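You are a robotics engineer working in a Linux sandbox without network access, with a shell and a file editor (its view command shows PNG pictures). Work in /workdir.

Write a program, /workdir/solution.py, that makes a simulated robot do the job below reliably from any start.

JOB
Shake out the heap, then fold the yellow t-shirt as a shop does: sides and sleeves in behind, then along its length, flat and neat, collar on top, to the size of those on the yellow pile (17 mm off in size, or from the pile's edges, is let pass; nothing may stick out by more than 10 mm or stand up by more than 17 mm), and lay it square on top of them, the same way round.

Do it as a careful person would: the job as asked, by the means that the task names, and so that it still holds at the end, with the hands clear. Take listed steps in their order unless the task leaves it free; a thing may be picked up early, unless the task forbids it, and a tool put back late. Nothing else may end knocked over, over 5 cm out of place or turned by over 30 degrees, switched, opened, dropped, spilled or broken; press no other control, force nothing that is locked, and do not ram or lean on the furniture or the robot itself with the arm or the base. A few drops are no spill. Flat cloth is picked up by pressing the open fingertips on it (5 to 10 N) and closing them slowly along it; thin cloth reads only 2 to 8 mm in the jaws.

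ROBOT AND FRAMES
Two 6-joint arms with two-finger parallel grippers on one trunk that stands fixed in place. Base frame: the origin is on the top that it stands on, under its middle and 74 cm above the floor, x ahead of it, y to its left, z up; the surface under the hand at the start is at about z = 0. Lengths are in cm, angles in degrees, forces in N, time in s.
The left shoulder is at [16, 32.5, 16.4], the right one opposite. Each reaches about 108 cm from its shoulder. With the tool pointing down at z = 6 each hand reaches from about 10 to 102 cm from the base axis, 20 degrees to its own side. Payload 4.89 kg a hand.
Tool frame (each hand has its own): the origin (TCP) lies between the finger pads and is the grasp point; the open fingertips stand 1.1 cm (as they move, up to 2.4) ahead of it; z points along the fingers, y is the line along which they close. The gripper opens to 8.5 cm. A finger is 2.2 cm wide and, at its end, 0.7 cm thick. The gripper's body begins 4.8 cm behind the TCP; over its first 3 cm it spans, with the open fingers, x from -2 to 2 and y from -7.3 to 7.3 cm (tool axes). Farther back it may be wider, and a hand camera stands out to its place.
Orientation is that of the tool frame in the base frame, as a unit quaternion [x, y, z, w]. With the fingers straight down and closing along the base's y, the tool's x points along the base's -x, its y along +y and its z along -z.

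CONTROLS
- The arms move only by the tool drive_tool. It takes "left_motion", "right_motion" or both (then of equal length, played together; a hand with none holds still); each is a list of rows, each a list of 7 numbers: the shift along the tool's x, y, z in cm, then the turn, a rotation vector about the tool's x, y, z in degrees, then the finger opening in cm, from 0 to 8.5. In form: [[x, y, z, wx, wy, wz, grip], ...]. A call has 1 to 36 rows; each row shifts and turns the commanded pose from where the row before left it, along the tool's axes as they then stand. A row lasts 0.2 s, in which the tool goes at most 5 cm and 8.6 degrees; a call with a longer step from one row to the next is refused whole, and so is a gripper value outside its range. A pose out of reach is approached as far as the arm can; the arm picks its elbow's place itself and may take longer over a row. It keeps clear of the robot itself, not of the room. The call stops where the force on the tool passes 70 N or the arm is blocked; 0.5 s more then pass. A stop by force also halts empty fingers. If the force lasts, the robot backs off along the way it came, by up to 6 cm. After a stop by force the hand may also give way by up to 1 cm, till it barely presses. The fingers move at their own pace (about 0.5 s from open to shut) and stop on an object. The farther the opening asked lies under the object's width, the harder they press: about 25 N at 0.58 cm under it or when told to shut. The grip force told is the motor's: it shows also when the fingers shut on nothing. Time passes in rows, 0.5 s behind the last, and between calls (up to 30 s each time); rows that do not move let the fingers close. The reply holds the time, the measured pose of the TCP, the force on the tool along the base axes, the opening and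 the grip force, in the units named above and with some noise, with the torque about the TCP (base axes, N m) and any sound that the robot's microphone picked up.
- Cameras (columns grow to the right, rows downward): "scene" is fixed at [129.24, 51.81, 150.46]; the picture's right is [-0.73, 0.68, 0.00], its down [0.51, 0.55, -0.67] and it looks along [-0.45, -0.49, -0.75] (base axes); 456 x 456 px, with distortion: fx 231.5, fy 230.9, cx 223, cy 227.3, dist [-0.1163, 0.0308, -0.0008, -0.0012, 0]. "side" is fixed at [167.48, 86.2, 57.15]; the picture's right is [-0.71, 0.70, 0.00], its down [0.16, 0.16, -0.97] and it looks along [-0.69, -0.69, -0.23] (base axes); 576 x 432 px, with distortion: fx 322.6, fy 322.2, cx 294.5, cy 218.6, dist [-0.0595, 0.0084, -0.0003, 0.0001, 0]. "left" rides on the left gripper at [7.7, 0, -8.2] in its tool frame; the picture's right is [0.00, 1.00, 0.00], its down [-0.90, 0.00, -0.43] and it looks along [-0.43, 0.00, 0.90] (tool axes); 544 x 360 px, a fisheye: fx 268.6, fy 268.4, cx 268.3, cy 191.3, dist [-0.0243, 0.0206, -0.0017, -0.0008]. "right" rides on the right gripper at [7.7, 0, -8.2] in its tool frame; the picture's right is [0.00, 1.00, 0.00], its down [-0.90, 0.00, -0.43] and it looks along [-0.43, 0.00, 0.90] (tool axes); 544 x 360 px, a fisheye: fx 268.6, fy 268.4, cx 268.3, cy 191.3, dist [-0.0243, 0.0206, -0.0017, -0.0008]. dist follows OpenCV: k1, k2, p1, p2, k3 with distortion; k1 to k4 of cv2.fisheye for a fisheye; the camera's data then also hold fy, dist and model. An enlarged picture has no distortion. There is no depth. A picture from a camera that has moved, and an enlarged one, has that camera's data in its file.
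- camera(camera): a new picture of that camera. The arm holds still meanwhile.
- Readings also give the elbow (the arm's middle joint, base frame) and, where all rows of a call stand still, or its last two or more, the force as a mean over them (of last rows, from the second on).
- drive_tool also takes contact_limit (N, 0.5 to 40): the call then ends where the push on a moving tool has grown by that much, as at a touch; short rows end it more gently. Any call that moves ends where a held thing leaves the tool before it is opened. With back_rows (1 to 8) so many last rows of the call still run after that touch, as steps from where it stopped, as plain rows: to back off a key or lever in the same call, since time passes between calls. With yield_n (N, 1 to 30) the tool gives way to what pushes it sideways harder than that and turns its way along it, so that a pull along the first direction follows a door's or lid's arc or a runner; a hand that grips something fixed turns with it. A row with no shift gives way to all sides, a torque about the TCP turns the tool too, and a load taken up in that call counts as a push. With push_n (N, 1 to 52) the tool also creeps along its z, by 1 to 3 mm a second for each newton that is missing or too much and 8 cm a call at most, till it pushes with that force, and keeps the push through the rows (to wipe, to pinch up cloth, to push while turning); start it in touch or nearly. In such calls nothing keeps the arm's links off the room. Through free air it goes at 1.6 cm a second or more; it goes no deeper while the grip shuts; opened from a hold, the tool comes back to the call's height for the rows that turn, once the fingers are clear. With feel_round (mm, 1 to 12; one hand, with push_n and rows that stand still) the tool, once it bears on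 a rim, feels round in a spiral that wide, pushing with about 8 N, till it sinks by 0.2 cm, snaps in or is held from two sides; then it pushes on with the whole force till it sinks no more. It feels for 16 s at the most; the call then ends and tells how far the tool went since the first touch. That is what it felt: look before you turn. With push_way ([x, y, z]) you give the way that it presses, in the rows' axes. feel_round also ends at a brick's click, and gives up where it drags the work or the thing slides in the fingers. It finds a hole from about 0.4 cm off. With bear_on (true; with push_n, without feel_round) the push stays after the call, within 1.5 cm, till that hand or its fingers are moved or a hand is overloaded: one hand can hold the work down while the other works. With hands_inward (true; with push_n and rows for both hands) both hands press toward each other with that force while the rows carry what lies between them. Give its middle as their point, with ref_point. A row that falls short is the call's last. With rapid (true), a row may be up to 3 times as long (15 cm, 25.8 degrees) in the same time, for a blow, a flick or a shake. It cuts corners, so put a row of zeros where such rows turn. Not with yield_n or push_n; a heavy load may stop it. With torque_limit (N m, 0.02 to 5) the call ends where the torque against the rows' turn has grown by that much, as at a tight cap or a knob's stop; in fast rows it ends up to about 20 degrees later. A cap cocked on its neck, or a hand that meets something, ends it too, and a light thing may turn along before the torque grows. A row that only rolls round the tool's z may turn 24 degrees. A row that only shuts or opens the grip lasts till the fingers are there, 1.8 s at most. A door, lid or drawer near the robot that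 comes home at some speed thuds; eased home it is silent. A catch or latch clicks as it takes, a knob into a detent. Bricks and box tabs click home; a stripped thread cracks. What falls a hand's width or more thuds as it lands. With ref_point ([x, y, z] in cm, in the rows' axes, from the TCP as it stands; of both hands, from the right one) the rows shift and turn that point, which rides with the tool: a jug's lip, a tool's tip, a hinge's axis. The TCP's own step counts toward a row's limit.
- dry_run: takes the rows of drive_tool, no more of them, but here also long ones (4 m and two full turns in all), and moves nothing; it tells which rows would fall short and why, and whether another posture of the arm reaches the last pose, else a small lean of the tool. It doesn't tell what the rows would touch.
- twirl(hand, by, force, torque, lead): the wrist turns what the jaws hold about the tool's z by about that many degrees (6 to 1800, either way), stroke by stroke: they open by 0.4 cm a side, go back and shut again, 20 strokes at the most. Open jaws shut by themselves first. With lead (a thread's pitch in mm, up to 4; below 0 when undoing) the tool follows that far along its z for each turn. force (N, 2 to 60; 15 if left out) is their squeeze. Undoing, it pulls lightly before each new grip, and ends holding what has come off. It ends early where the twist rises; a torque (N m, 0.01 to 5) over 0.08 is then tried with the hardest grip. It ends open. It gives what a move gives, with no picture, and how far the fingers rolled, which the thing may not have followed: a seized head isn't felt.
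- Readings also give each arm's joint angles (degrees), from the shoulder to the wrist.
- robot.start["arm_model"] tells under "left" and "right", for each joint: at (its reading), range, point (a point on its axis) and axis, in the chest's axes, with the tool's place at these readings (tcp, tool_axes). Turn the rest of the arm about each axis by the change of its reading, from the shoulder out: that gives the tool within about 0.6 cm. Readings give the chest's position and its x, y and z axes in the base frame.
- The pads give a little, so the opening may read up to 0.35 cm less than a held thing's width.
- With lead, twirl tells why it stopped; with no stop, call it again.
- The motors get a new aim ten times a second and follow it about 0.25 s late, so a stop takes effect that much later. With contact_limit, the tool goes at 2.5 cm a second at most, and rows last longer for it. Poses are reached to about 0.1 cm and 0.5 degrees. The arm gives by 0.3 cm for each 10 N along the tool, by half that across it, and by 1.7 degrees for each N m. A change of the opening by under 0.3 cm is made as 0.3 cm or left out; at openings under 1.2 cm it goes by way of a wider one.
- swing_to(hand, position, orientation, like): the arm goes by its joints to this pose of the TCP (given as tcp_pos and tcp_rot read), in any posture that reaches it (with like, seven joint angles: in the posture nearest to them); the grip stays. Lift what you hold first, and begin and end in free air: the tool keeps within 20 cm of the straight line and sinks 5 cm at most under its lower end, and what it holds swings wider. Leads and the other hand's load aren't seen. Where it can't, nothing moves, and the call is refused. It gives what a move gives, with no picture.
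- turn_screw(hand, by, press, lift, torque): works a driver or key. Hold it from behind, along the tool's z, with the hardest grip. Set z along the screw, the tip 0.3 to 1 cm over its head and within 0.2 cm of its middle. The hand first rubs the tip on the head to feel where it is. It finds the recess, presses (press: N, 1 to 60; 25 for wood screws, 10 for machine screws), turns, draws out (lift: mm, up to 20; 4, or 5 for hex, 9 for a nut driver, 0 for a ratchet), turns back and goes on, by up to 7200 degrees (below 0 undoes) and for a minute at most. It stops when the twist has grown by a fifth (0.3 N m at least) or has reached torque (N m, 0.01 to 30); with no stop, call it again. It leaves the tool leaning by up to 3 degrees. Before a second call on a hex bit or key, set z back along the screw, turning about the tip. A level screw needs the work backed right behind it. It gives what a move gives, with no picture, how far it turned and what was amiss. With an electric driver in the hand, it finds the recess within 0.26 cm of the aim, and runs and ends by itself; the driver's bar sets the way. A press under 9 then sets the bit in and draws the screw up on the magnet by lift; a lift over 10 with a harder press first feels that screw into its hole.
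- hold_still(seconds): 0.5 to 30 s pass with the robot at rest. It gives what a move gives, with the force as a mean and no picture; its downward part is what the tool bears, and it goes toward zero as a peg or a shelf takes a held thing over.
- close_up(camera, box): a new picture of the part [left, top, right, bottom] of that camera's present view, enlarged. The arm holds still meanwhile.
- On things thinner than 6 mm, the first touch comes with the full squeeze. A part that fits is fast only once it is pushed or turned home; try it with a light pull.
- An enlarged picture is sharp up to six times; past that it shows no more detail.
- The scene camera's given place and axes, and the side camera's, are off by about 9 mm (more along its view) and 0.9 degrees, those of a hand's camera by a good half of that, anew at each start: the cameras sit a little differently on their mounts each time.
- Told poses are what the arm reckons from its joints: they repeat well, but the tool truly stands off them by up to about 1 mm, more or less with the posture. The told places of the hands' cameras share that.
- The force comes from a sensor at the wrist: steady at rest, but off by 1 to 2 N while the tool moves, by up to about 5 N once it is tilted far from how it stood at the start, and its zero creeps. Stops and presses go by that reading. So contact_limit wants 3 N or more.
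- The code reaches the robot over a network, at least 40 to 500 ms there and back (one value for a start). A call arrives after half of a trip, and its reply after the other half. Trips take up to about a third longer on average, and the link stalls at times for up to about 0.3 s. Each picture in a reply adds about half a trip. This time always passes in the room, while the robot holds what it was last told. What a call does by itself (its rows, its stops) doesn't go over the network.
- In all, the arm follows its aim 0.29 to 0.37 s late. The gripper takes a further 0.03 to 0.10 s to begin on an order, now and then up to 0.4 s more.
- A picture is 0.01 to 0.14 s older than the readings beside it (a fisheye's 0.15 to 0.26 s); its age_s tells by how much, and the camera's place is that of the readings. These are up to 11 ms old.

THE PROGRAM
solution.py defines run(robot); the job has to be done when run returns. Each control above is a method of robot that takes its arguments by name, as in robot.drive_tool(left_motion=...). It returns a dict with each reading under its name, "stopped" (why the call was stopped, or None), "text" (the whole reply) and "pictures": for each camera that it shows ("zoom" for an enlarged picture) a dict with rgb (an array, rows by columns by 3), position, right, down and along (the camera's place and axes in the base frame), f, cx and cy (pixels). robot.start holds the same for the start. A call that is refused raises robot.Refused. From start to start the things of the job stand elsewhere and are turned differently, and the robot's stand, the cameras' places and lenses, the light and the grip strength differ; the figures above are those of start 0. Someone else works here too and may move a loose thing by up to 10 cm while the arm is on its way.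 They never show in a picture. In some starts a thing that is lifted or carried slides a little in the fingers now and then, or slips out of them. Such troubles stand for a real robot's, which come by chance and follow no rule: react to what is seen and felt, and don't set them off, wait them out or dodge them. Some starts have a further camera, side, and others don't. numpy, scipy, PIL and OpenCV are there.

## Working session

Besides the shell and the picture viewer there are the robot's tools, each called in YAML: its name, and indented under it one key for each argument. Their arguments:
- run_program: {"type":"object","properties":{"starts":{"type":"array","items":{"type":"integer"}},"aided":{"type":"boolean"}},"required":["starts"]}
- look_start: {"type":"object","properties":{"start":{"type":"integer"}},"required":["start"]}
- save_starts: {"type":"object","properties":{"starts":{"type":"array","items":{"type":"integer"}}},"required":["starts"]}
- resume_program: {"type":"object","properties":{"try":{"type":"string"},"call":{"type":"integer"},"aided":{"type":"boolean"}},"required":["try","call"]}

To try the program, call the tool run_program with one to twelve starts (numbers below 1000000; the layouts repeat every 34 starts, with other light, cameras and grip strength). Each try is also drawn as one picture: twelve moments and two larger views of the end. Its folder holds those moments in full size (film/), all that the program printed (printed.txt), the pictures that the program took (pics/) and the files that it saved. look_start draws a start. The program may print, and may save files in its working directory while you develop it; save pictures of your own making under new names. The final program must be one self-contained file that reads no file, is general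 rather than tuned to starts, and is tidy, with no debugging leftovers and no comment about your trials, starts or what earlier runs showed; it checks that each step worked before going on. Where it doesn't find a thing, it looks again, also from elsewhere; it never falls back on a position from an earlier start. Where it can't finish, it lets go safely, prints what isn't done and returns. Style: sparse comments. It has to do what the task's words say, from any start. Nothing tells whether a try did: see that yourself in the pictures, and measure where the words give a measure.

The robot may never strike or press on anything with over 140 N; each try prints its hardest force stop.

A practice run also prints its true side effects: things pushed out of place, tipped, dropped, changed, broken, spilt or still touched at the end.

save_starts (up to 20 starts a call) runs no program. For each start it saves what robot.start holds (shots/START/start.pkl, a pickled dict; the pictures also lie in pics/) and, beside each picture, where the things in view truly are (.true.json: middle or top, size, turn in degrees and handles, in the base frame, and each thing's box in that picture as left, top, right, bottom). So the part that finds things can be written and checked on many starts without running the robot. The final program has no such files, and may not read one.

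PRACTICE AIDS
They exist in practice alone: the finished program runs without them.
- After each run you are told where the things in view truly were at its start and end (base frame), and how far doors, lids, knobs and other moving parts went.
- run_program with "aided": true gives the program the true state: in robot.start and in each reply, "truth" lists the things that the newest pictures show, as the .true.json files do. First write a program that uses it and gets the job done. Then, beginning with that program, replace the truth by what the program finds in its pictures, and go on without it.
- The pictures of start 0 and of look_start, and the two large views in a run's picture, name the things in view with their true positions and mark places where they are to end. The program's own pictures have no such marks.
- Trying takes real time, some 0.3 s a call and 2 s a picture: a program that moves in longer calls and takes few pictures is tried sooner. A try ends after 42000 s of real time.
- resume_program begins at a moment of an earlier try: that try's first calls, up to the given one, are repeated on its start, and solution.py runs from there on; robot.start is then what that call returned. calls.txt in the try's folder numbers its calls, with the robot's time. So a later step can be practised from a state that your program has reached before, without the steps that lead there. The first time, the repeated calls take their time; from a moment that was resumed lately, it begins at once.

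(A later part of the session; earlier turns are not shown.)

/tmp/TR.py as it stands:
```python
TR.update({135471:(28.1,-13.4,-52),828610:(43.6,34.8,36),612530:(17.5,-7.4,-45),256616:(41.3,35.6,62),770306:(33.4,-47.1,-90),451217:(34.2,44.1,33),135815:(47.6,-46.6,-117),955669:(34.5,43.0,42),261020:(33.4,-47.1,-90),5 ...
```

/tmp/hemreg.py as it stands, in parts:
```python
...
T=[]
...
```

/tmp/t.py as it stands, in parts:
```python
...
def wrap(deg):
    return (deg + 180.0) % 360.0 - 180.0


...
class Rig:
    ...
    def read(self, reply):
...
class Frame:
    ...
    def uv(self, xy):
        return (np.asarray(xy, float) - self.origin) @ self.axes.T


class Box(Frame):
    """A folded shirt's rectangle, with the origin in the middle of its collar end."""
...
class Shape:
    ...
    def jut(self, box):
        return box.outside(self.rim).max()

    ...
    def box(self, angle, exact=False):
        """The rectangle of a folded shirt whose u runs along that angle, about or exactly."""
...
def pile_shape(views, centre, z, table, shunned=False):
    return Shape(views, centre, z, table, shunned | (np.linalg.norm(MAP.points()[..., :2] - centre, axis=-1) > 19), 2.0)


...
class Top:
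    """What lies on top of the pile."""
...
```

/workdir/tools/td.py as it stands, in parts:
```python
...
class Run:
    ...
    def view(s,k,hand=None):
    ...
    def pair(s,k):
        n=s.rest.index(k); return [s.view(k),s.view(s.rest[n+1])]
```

View /workdir/view/g.png

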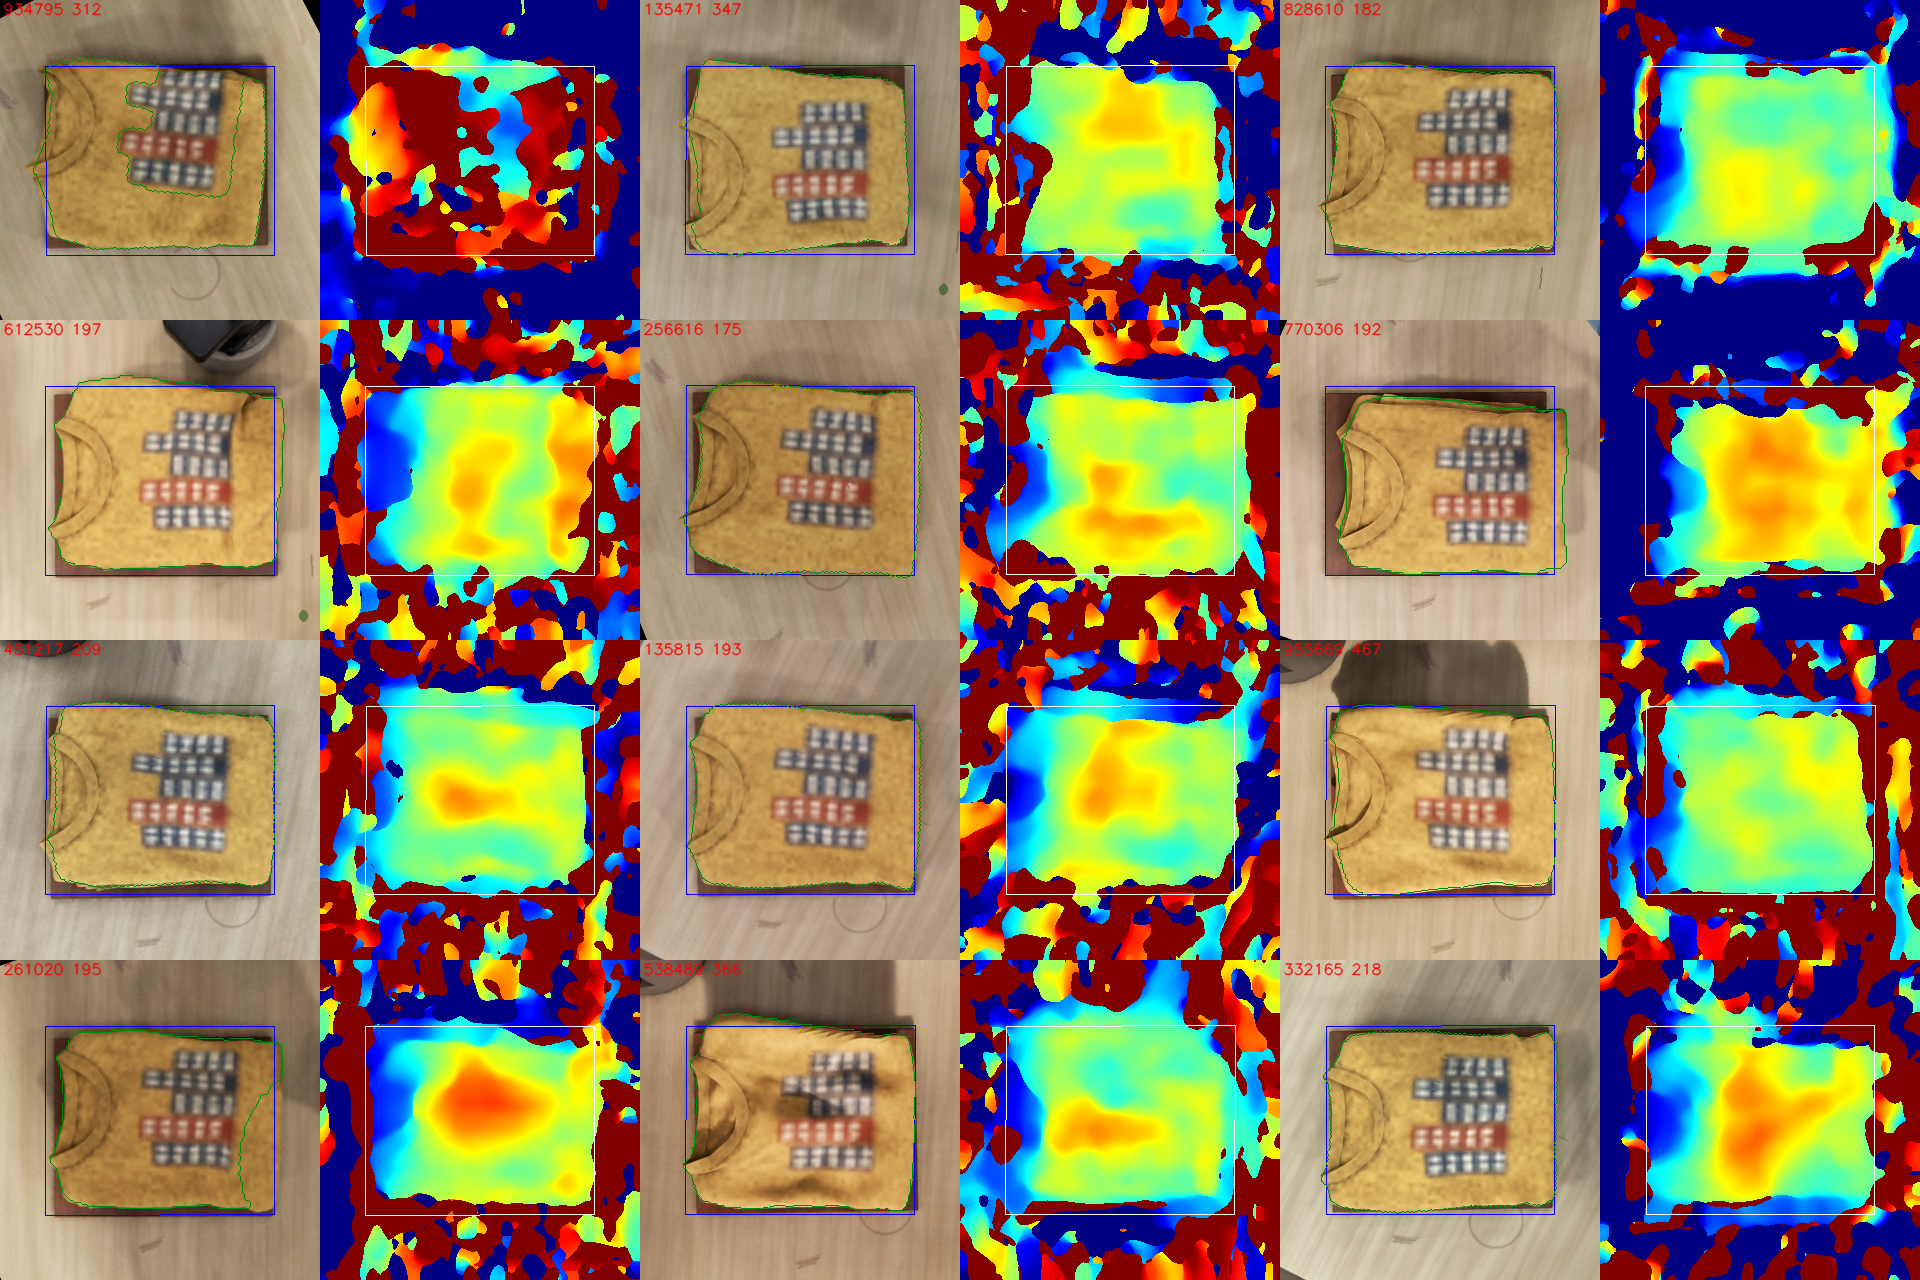

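```bash
cd /workdir; export OMP_NUM_THREADS=2; cat > /tmp/r5.py <<'E'
exec(open('/workdir/tools/td.py').read())
TR={934795:(39.1,31.7,68)}; exec(open('/tmp/TR.py').read())
NECK={934795:(27.5,32.1),135471:(38.2,-7.9),828610:(36.9,43.7),612530:(24.6,0),256616:(31.4,39.9),770306:(42.4,-47.9),451217:(27.3,53.1),135815:(57.6,-51.2),955669:(26.4,50.6),261020:(43.5,-45.7),538489:(26.9,50.8),332165:(57.3,-52.4)}
for s,(x,y,yaw) in TR.items():
    R=Run('024',s); P=Box(np.array([x,y]),yaw+270,22.9,18.9,5.0)
    V=[R.view(k,1) for k in R.rest[-2:]] if s==934795 else R.pair(R.rest[-2])
    t=Top(V,P,R.table); sh=pile_shape(V,P.centre,6.0,R.table); b=sh.box(P.angle); u,v=P.uv(sh.rim).T
    print(s,'size %.1f x %.1f'%tuple(sorted(cv2.minAreaRect(sh.rim.astype('f4'))[1])[::-1]),'edges',np.array([-u.min(),u.max()-22.9,v.max()-9.45,-v.min()-9.45]).round(1),'turn %.1f'%wrap(b.angle-P.angle),'own box %.1f x %.1f'%(b.length,b.width),'sticks out %.1f'%sh.jut(b),'peak %.2f'%t.peak,'neck',P.uv(NECK[s]).round(1),flush=True)
E
python /tmp/r5.py; for s in 934795 135471 955669 538489; do echo $s; ls runs/024_start$s/pics | grep -v '^000' | grep 'left.png' | tr '\n' ' '; echo; done; cat /tmp/mont.py
```

```text
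934795 size 24.0 x 19.3 edges [ 0.9  0.4 -0.2  0.7] turn 16.2 own box 24.3 x 18.0 sticks out 3.1 peak 2.99 neck [ 0.5 -4. ]
135471 size 22.5 x 19.8 edges [ 0.4 -0.4  0.1  0.7] turn 0.5 own box 22.1 x 17.9 sticks out 1.1 peak 2.87 neck [0.1 1.9]
828610 size 23.9 x 19.2 edges [ 0.6  0.4 -0.   0.6] turn 1.4 own box 23.2 x 18.6 sticks out 0.6 peak 2.65 neck [ 0.3 -0.2]
612530 size 23.3 x 19.6 edges [-0.1  1.  -0.5  1.2] turn 2.9 own box 23.0 x 18.9 sticks out 0.4 peak 3.07 neck [ 1.2 -0.2]
256616 size 23.7 x 19.3 edges [0.5 0.8 0.4 0.5] turn 2.5 own box 23.1 x 18.5 sticks out 0.6 peak 2.98 neck [ 0.7 -0.9]
770306 size 22.8 x 18.2 edges [-1.2  1.3  0.1 -0.8] turn 2.4 own box 22.8 x 17.4 sticks out 0.5 peak 3.14 neck [2.4 0.8]
451217 size 23.0 x 18.9 edges [ 0.   0.1 -0.5  0.5] turn 1.9 own box 22.6 x 17.9 sticks out 0.5 peak 3.01 neck [ 0.1 -0.9]
135815 size 23.5 x 18.7 edges [ 0.   0.8 -0.4  0.4] turn 1.5 own box 23.2 x 18.1 sticks out 0.3 peak 3.02 neck [ 0.5 -0.4]
955669 size 22.8 x 19.4 edges [-0.2  0.1  0.2  0.2] turn -1.2 own box 22.6 x 18.0 sticks out 0.7 peak 2.61 neck [ 0.4 -0.9]
261020 size 23.0 x 18.0 edges [-0.2  0.9 -0.5 -0.4] turn 2.1 own box 22.5 x 17.6 sticks out 0.4 peak 3.47 neck [ 1.3 -1.4]
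538489 size 23.2 x 19.5 edges [ 0.4  0.2 -0.3  1.3] turn 4.2 own box 22.8 x 18.3 sticks out 0.7 peak 3.03 neck [ 0.6 -0.4]
332165 size 23.7 x 18.4 edges [ 0.5  0.4 -0.1 -0.4] turn -0.6 own box 23.5 x 17.9 sticks out 0.4 peak 3.23 neck [0.2 0.8]
934795
003_left.png 008_left.png 013_left.png 018_left.png 174_left.png 178_left.png 183_left.png 187_left.png 
135471
003_left.png 008_left.png 014_left.png 019_left.png 185_left.png 190_left.png 194_left.png 198_left.png 
955669
003_left.png 008_left.png 013_left.png 018_left.png 180_left.png 184_left.png 188_left.png 193_left.png 222_left.png 226_left.png 231_left.png 235_left.png 
538489
003_left.png 008_left.png 013_left.png 017_left.png 075_left.png 079_left.png 084_left.png 088_left.png 
import sys,glob,os,numpy as np,cv2
d=sys.argv[1]; lo,hi=int(sys.argv[2]),int(sys.argv[3]); out=sys.argv[4]; step=int(sys.argv[5]) if len(sys.argv)>5 else 1
fs=[f for f in sorted(glob.glob(d+'/pics/*.png')) if lo<=int(os.path.basename(f)[:3])<=hi][::step]
W=260; T=[]
for f in fs:
    im=cv2.imread(f); s=W/max(im.shape[:2]); im=cv2.resize(im,None,fx=s,fy=s,interpolation=cv2.INTER_AREA); t=np.zeros((W,W,3),'u1'); t[:im.shape[0],:im.shape[1]]=im
    cv2.putText(t,os.path.basename(f)[:3],(3,16),0,.55,(0,0,255),2); T.append(t)
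n=6
while len(T)%n: T.append(T[0]*0)
cv2.imwrite(out,np.vstack([np.hstack(T[k:k+n]) for k in range(0,len(T),n)]))
```

View /workdir/runs/024_start955669/film.png

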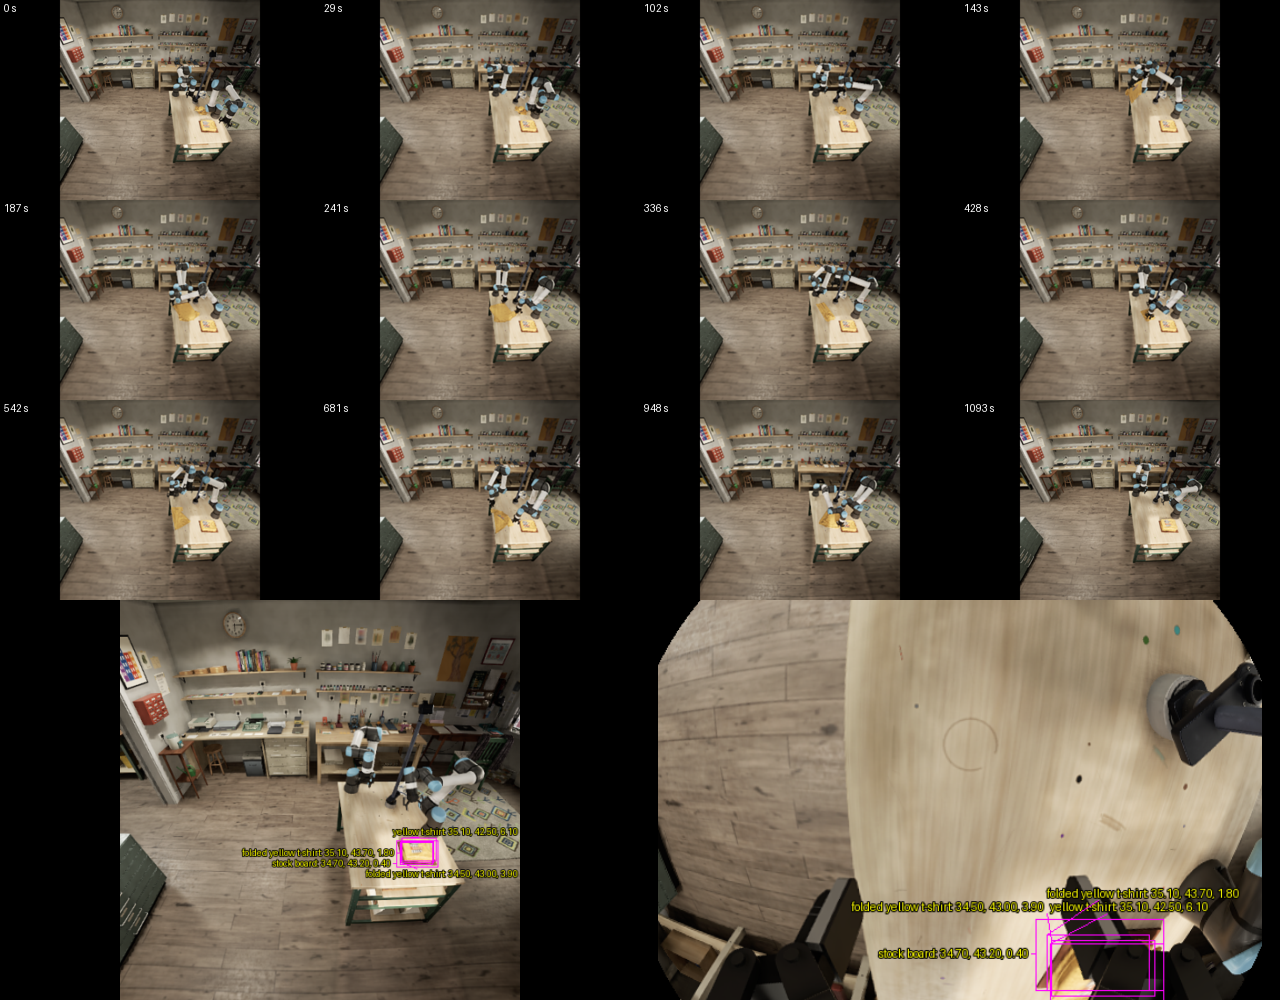

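```bash
cd /workdir; python - <<'E'
import glob,os,cv2,numpy as np
rows=[]
for s,k in ((934795,174),(135471,185),(955669,180),(955669,222),(538489,75)):
    fs=sorted(glob.glob(f'runs/024_start{s}/pics/*zoom.png')); n=lambda f:int(os.path.basename(f)[:3])
    before=[f for f in fs if n(f)<k][:-2][-8:][::2]; after=[f for f in fs if n(f)>k][:2]; T=[]
    for f in before+after:
        im=cv2.imread(f); q=300/max(im.shape[:2]); im=cv2.resize(im,None,fx=q,fy=q,interpolation=cv2.INTER_AREA); t=np.zeros((300,300,3),'u1'); t[:im.shape[0],:im.shape[1]]=im
        cv2.putText(t,f'{s} {n(f)}'+(' after' if f in after else ''),(3,16),0,.55,(0,0,255),2); T.append(t)
    rows.append(np.hstack(T+[T[0]*0]*(6-len(T))))
cv2.imwrite('view/g.png',np.vstack(rows))
E
grep -n 'open(\|pickle\|truth\|imwrite\|# dev' solution.py; grep -n '#' solution.py | grep -v -- '-----'; python -m py_compile solution.py && cmp solution.py old/solution024.py && echo ok
```

```text
518:        self.flaring = 0.0  # the cost of tipping a wrist toward the other one, which swings held cloth outward
834:SIDE_GRIPS = np.array([(10.5, 22.5), (42.5, 14.5)])  # the sleeve's tip and the hem's corner
837:PATS = [(10.5, 4.5, 4.5), (19.0, 6.6, 3.0)]  # along the pile, across it, finger opening
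838:LOPSIDED = 0.7  # the folded shirt hangs this much toward one side
1562:        surface = grid.pieces(inner & (ndimage.morphological_gradient(heights, 3) < 2), 0)[0]  # false matches stand apart
1745:PATIENCE = 1600  # seconds after which nothing is begun anew
1746:EDGE_LOSS = 0.5  # an outline comes out this much smaller than the cloth
1747:BULGE = 3.2  # cloth that stands higher than this over the pile is patted down
1755:        self.faults = (Trouble, robot.Refused, ValueError, IndexError, cv2.error)  # the last ones: an outline that fits nothing
1847:                plan.outcome.cost += 2 if by_hem else 8  # a lay that is needed again is then made elsewhere
ok
```

View /workdir/view/g.png

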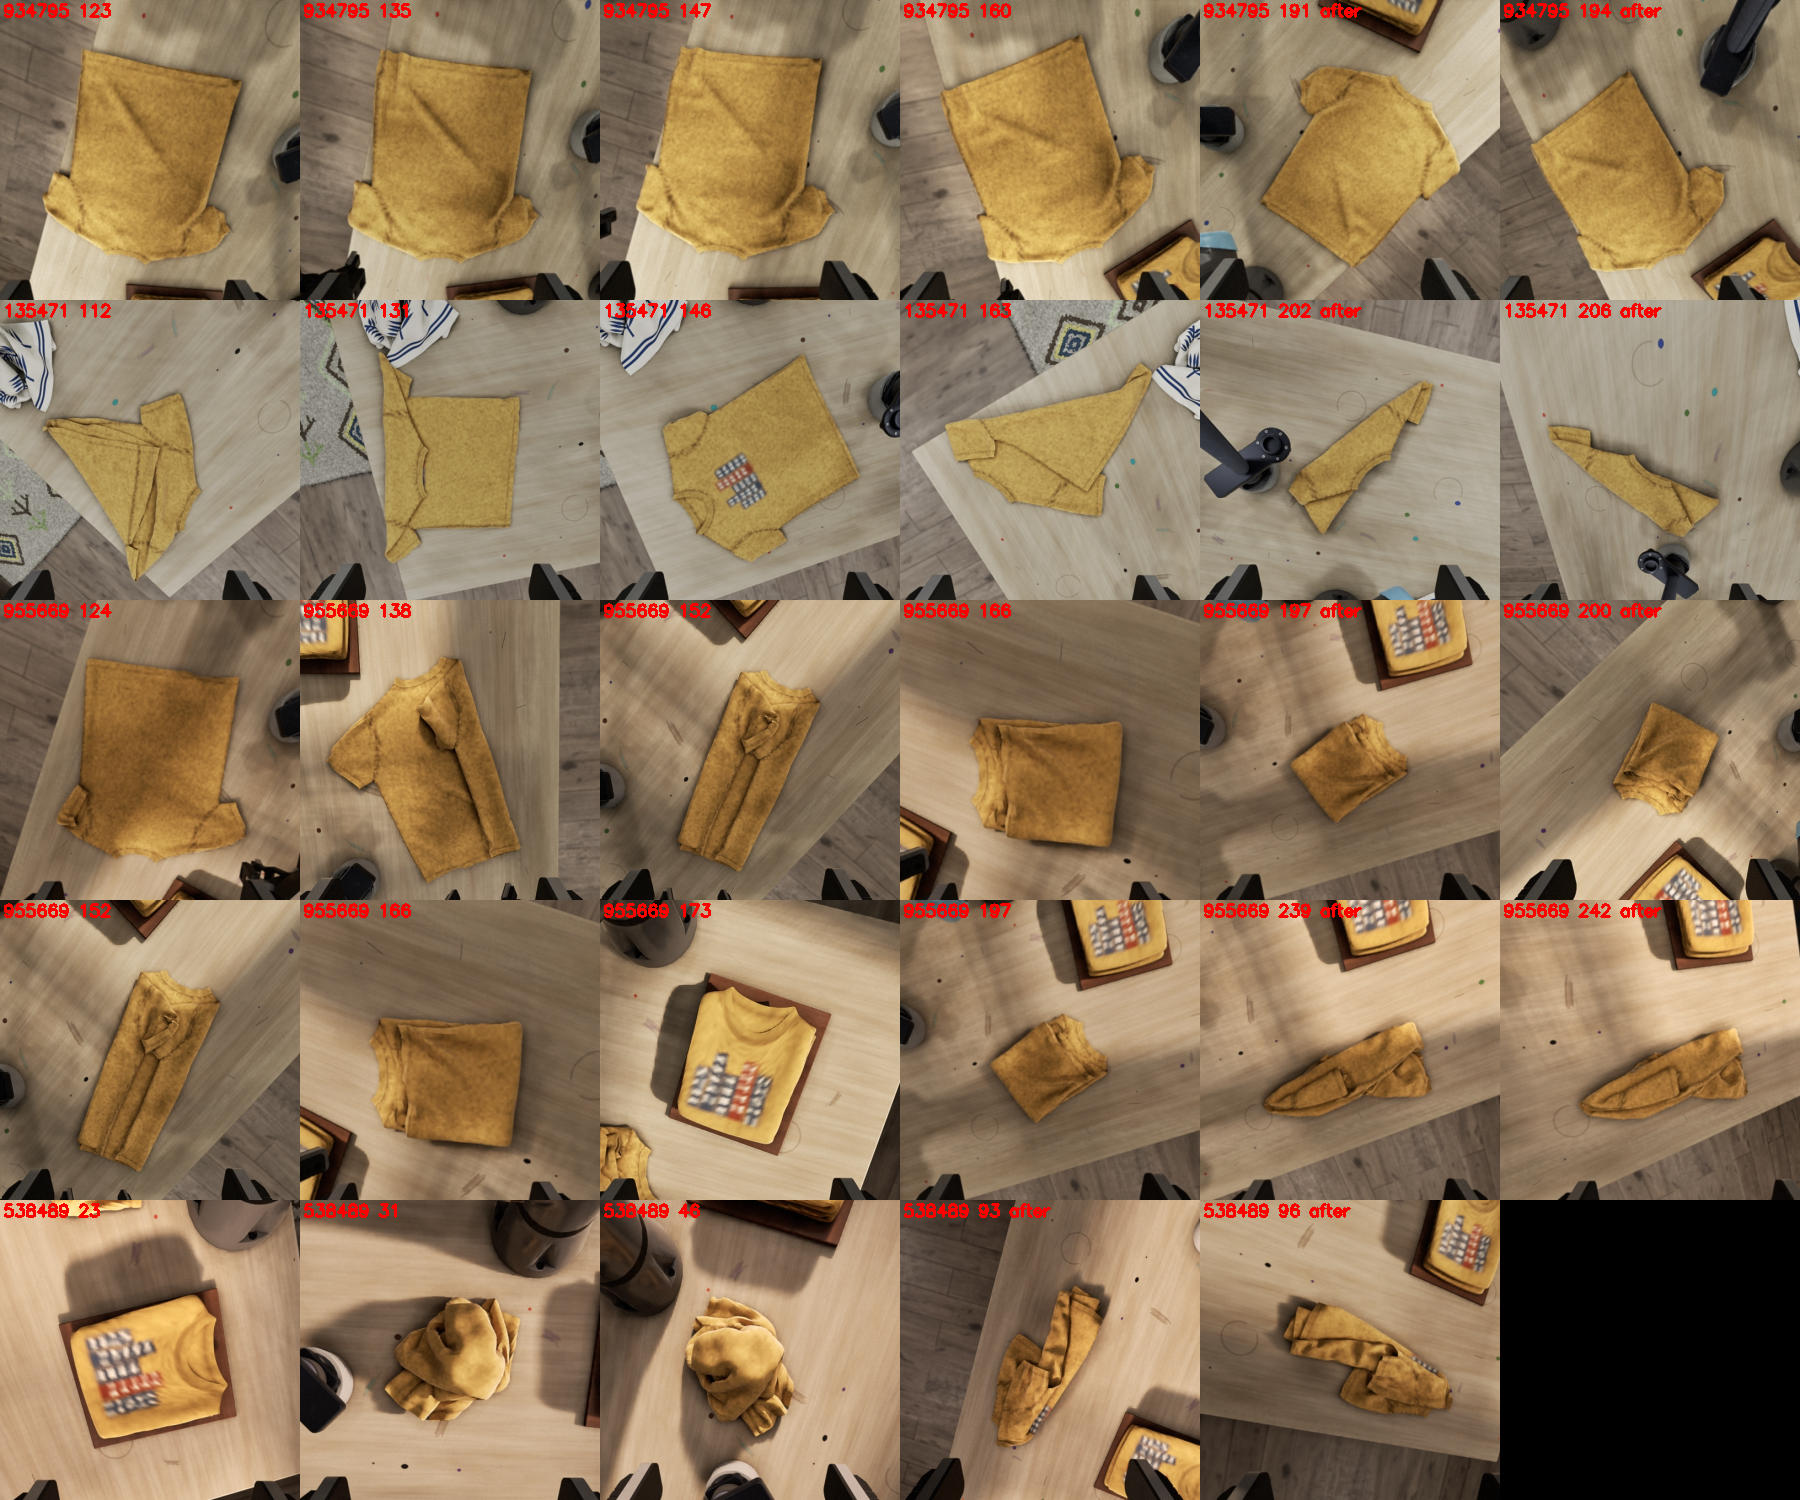

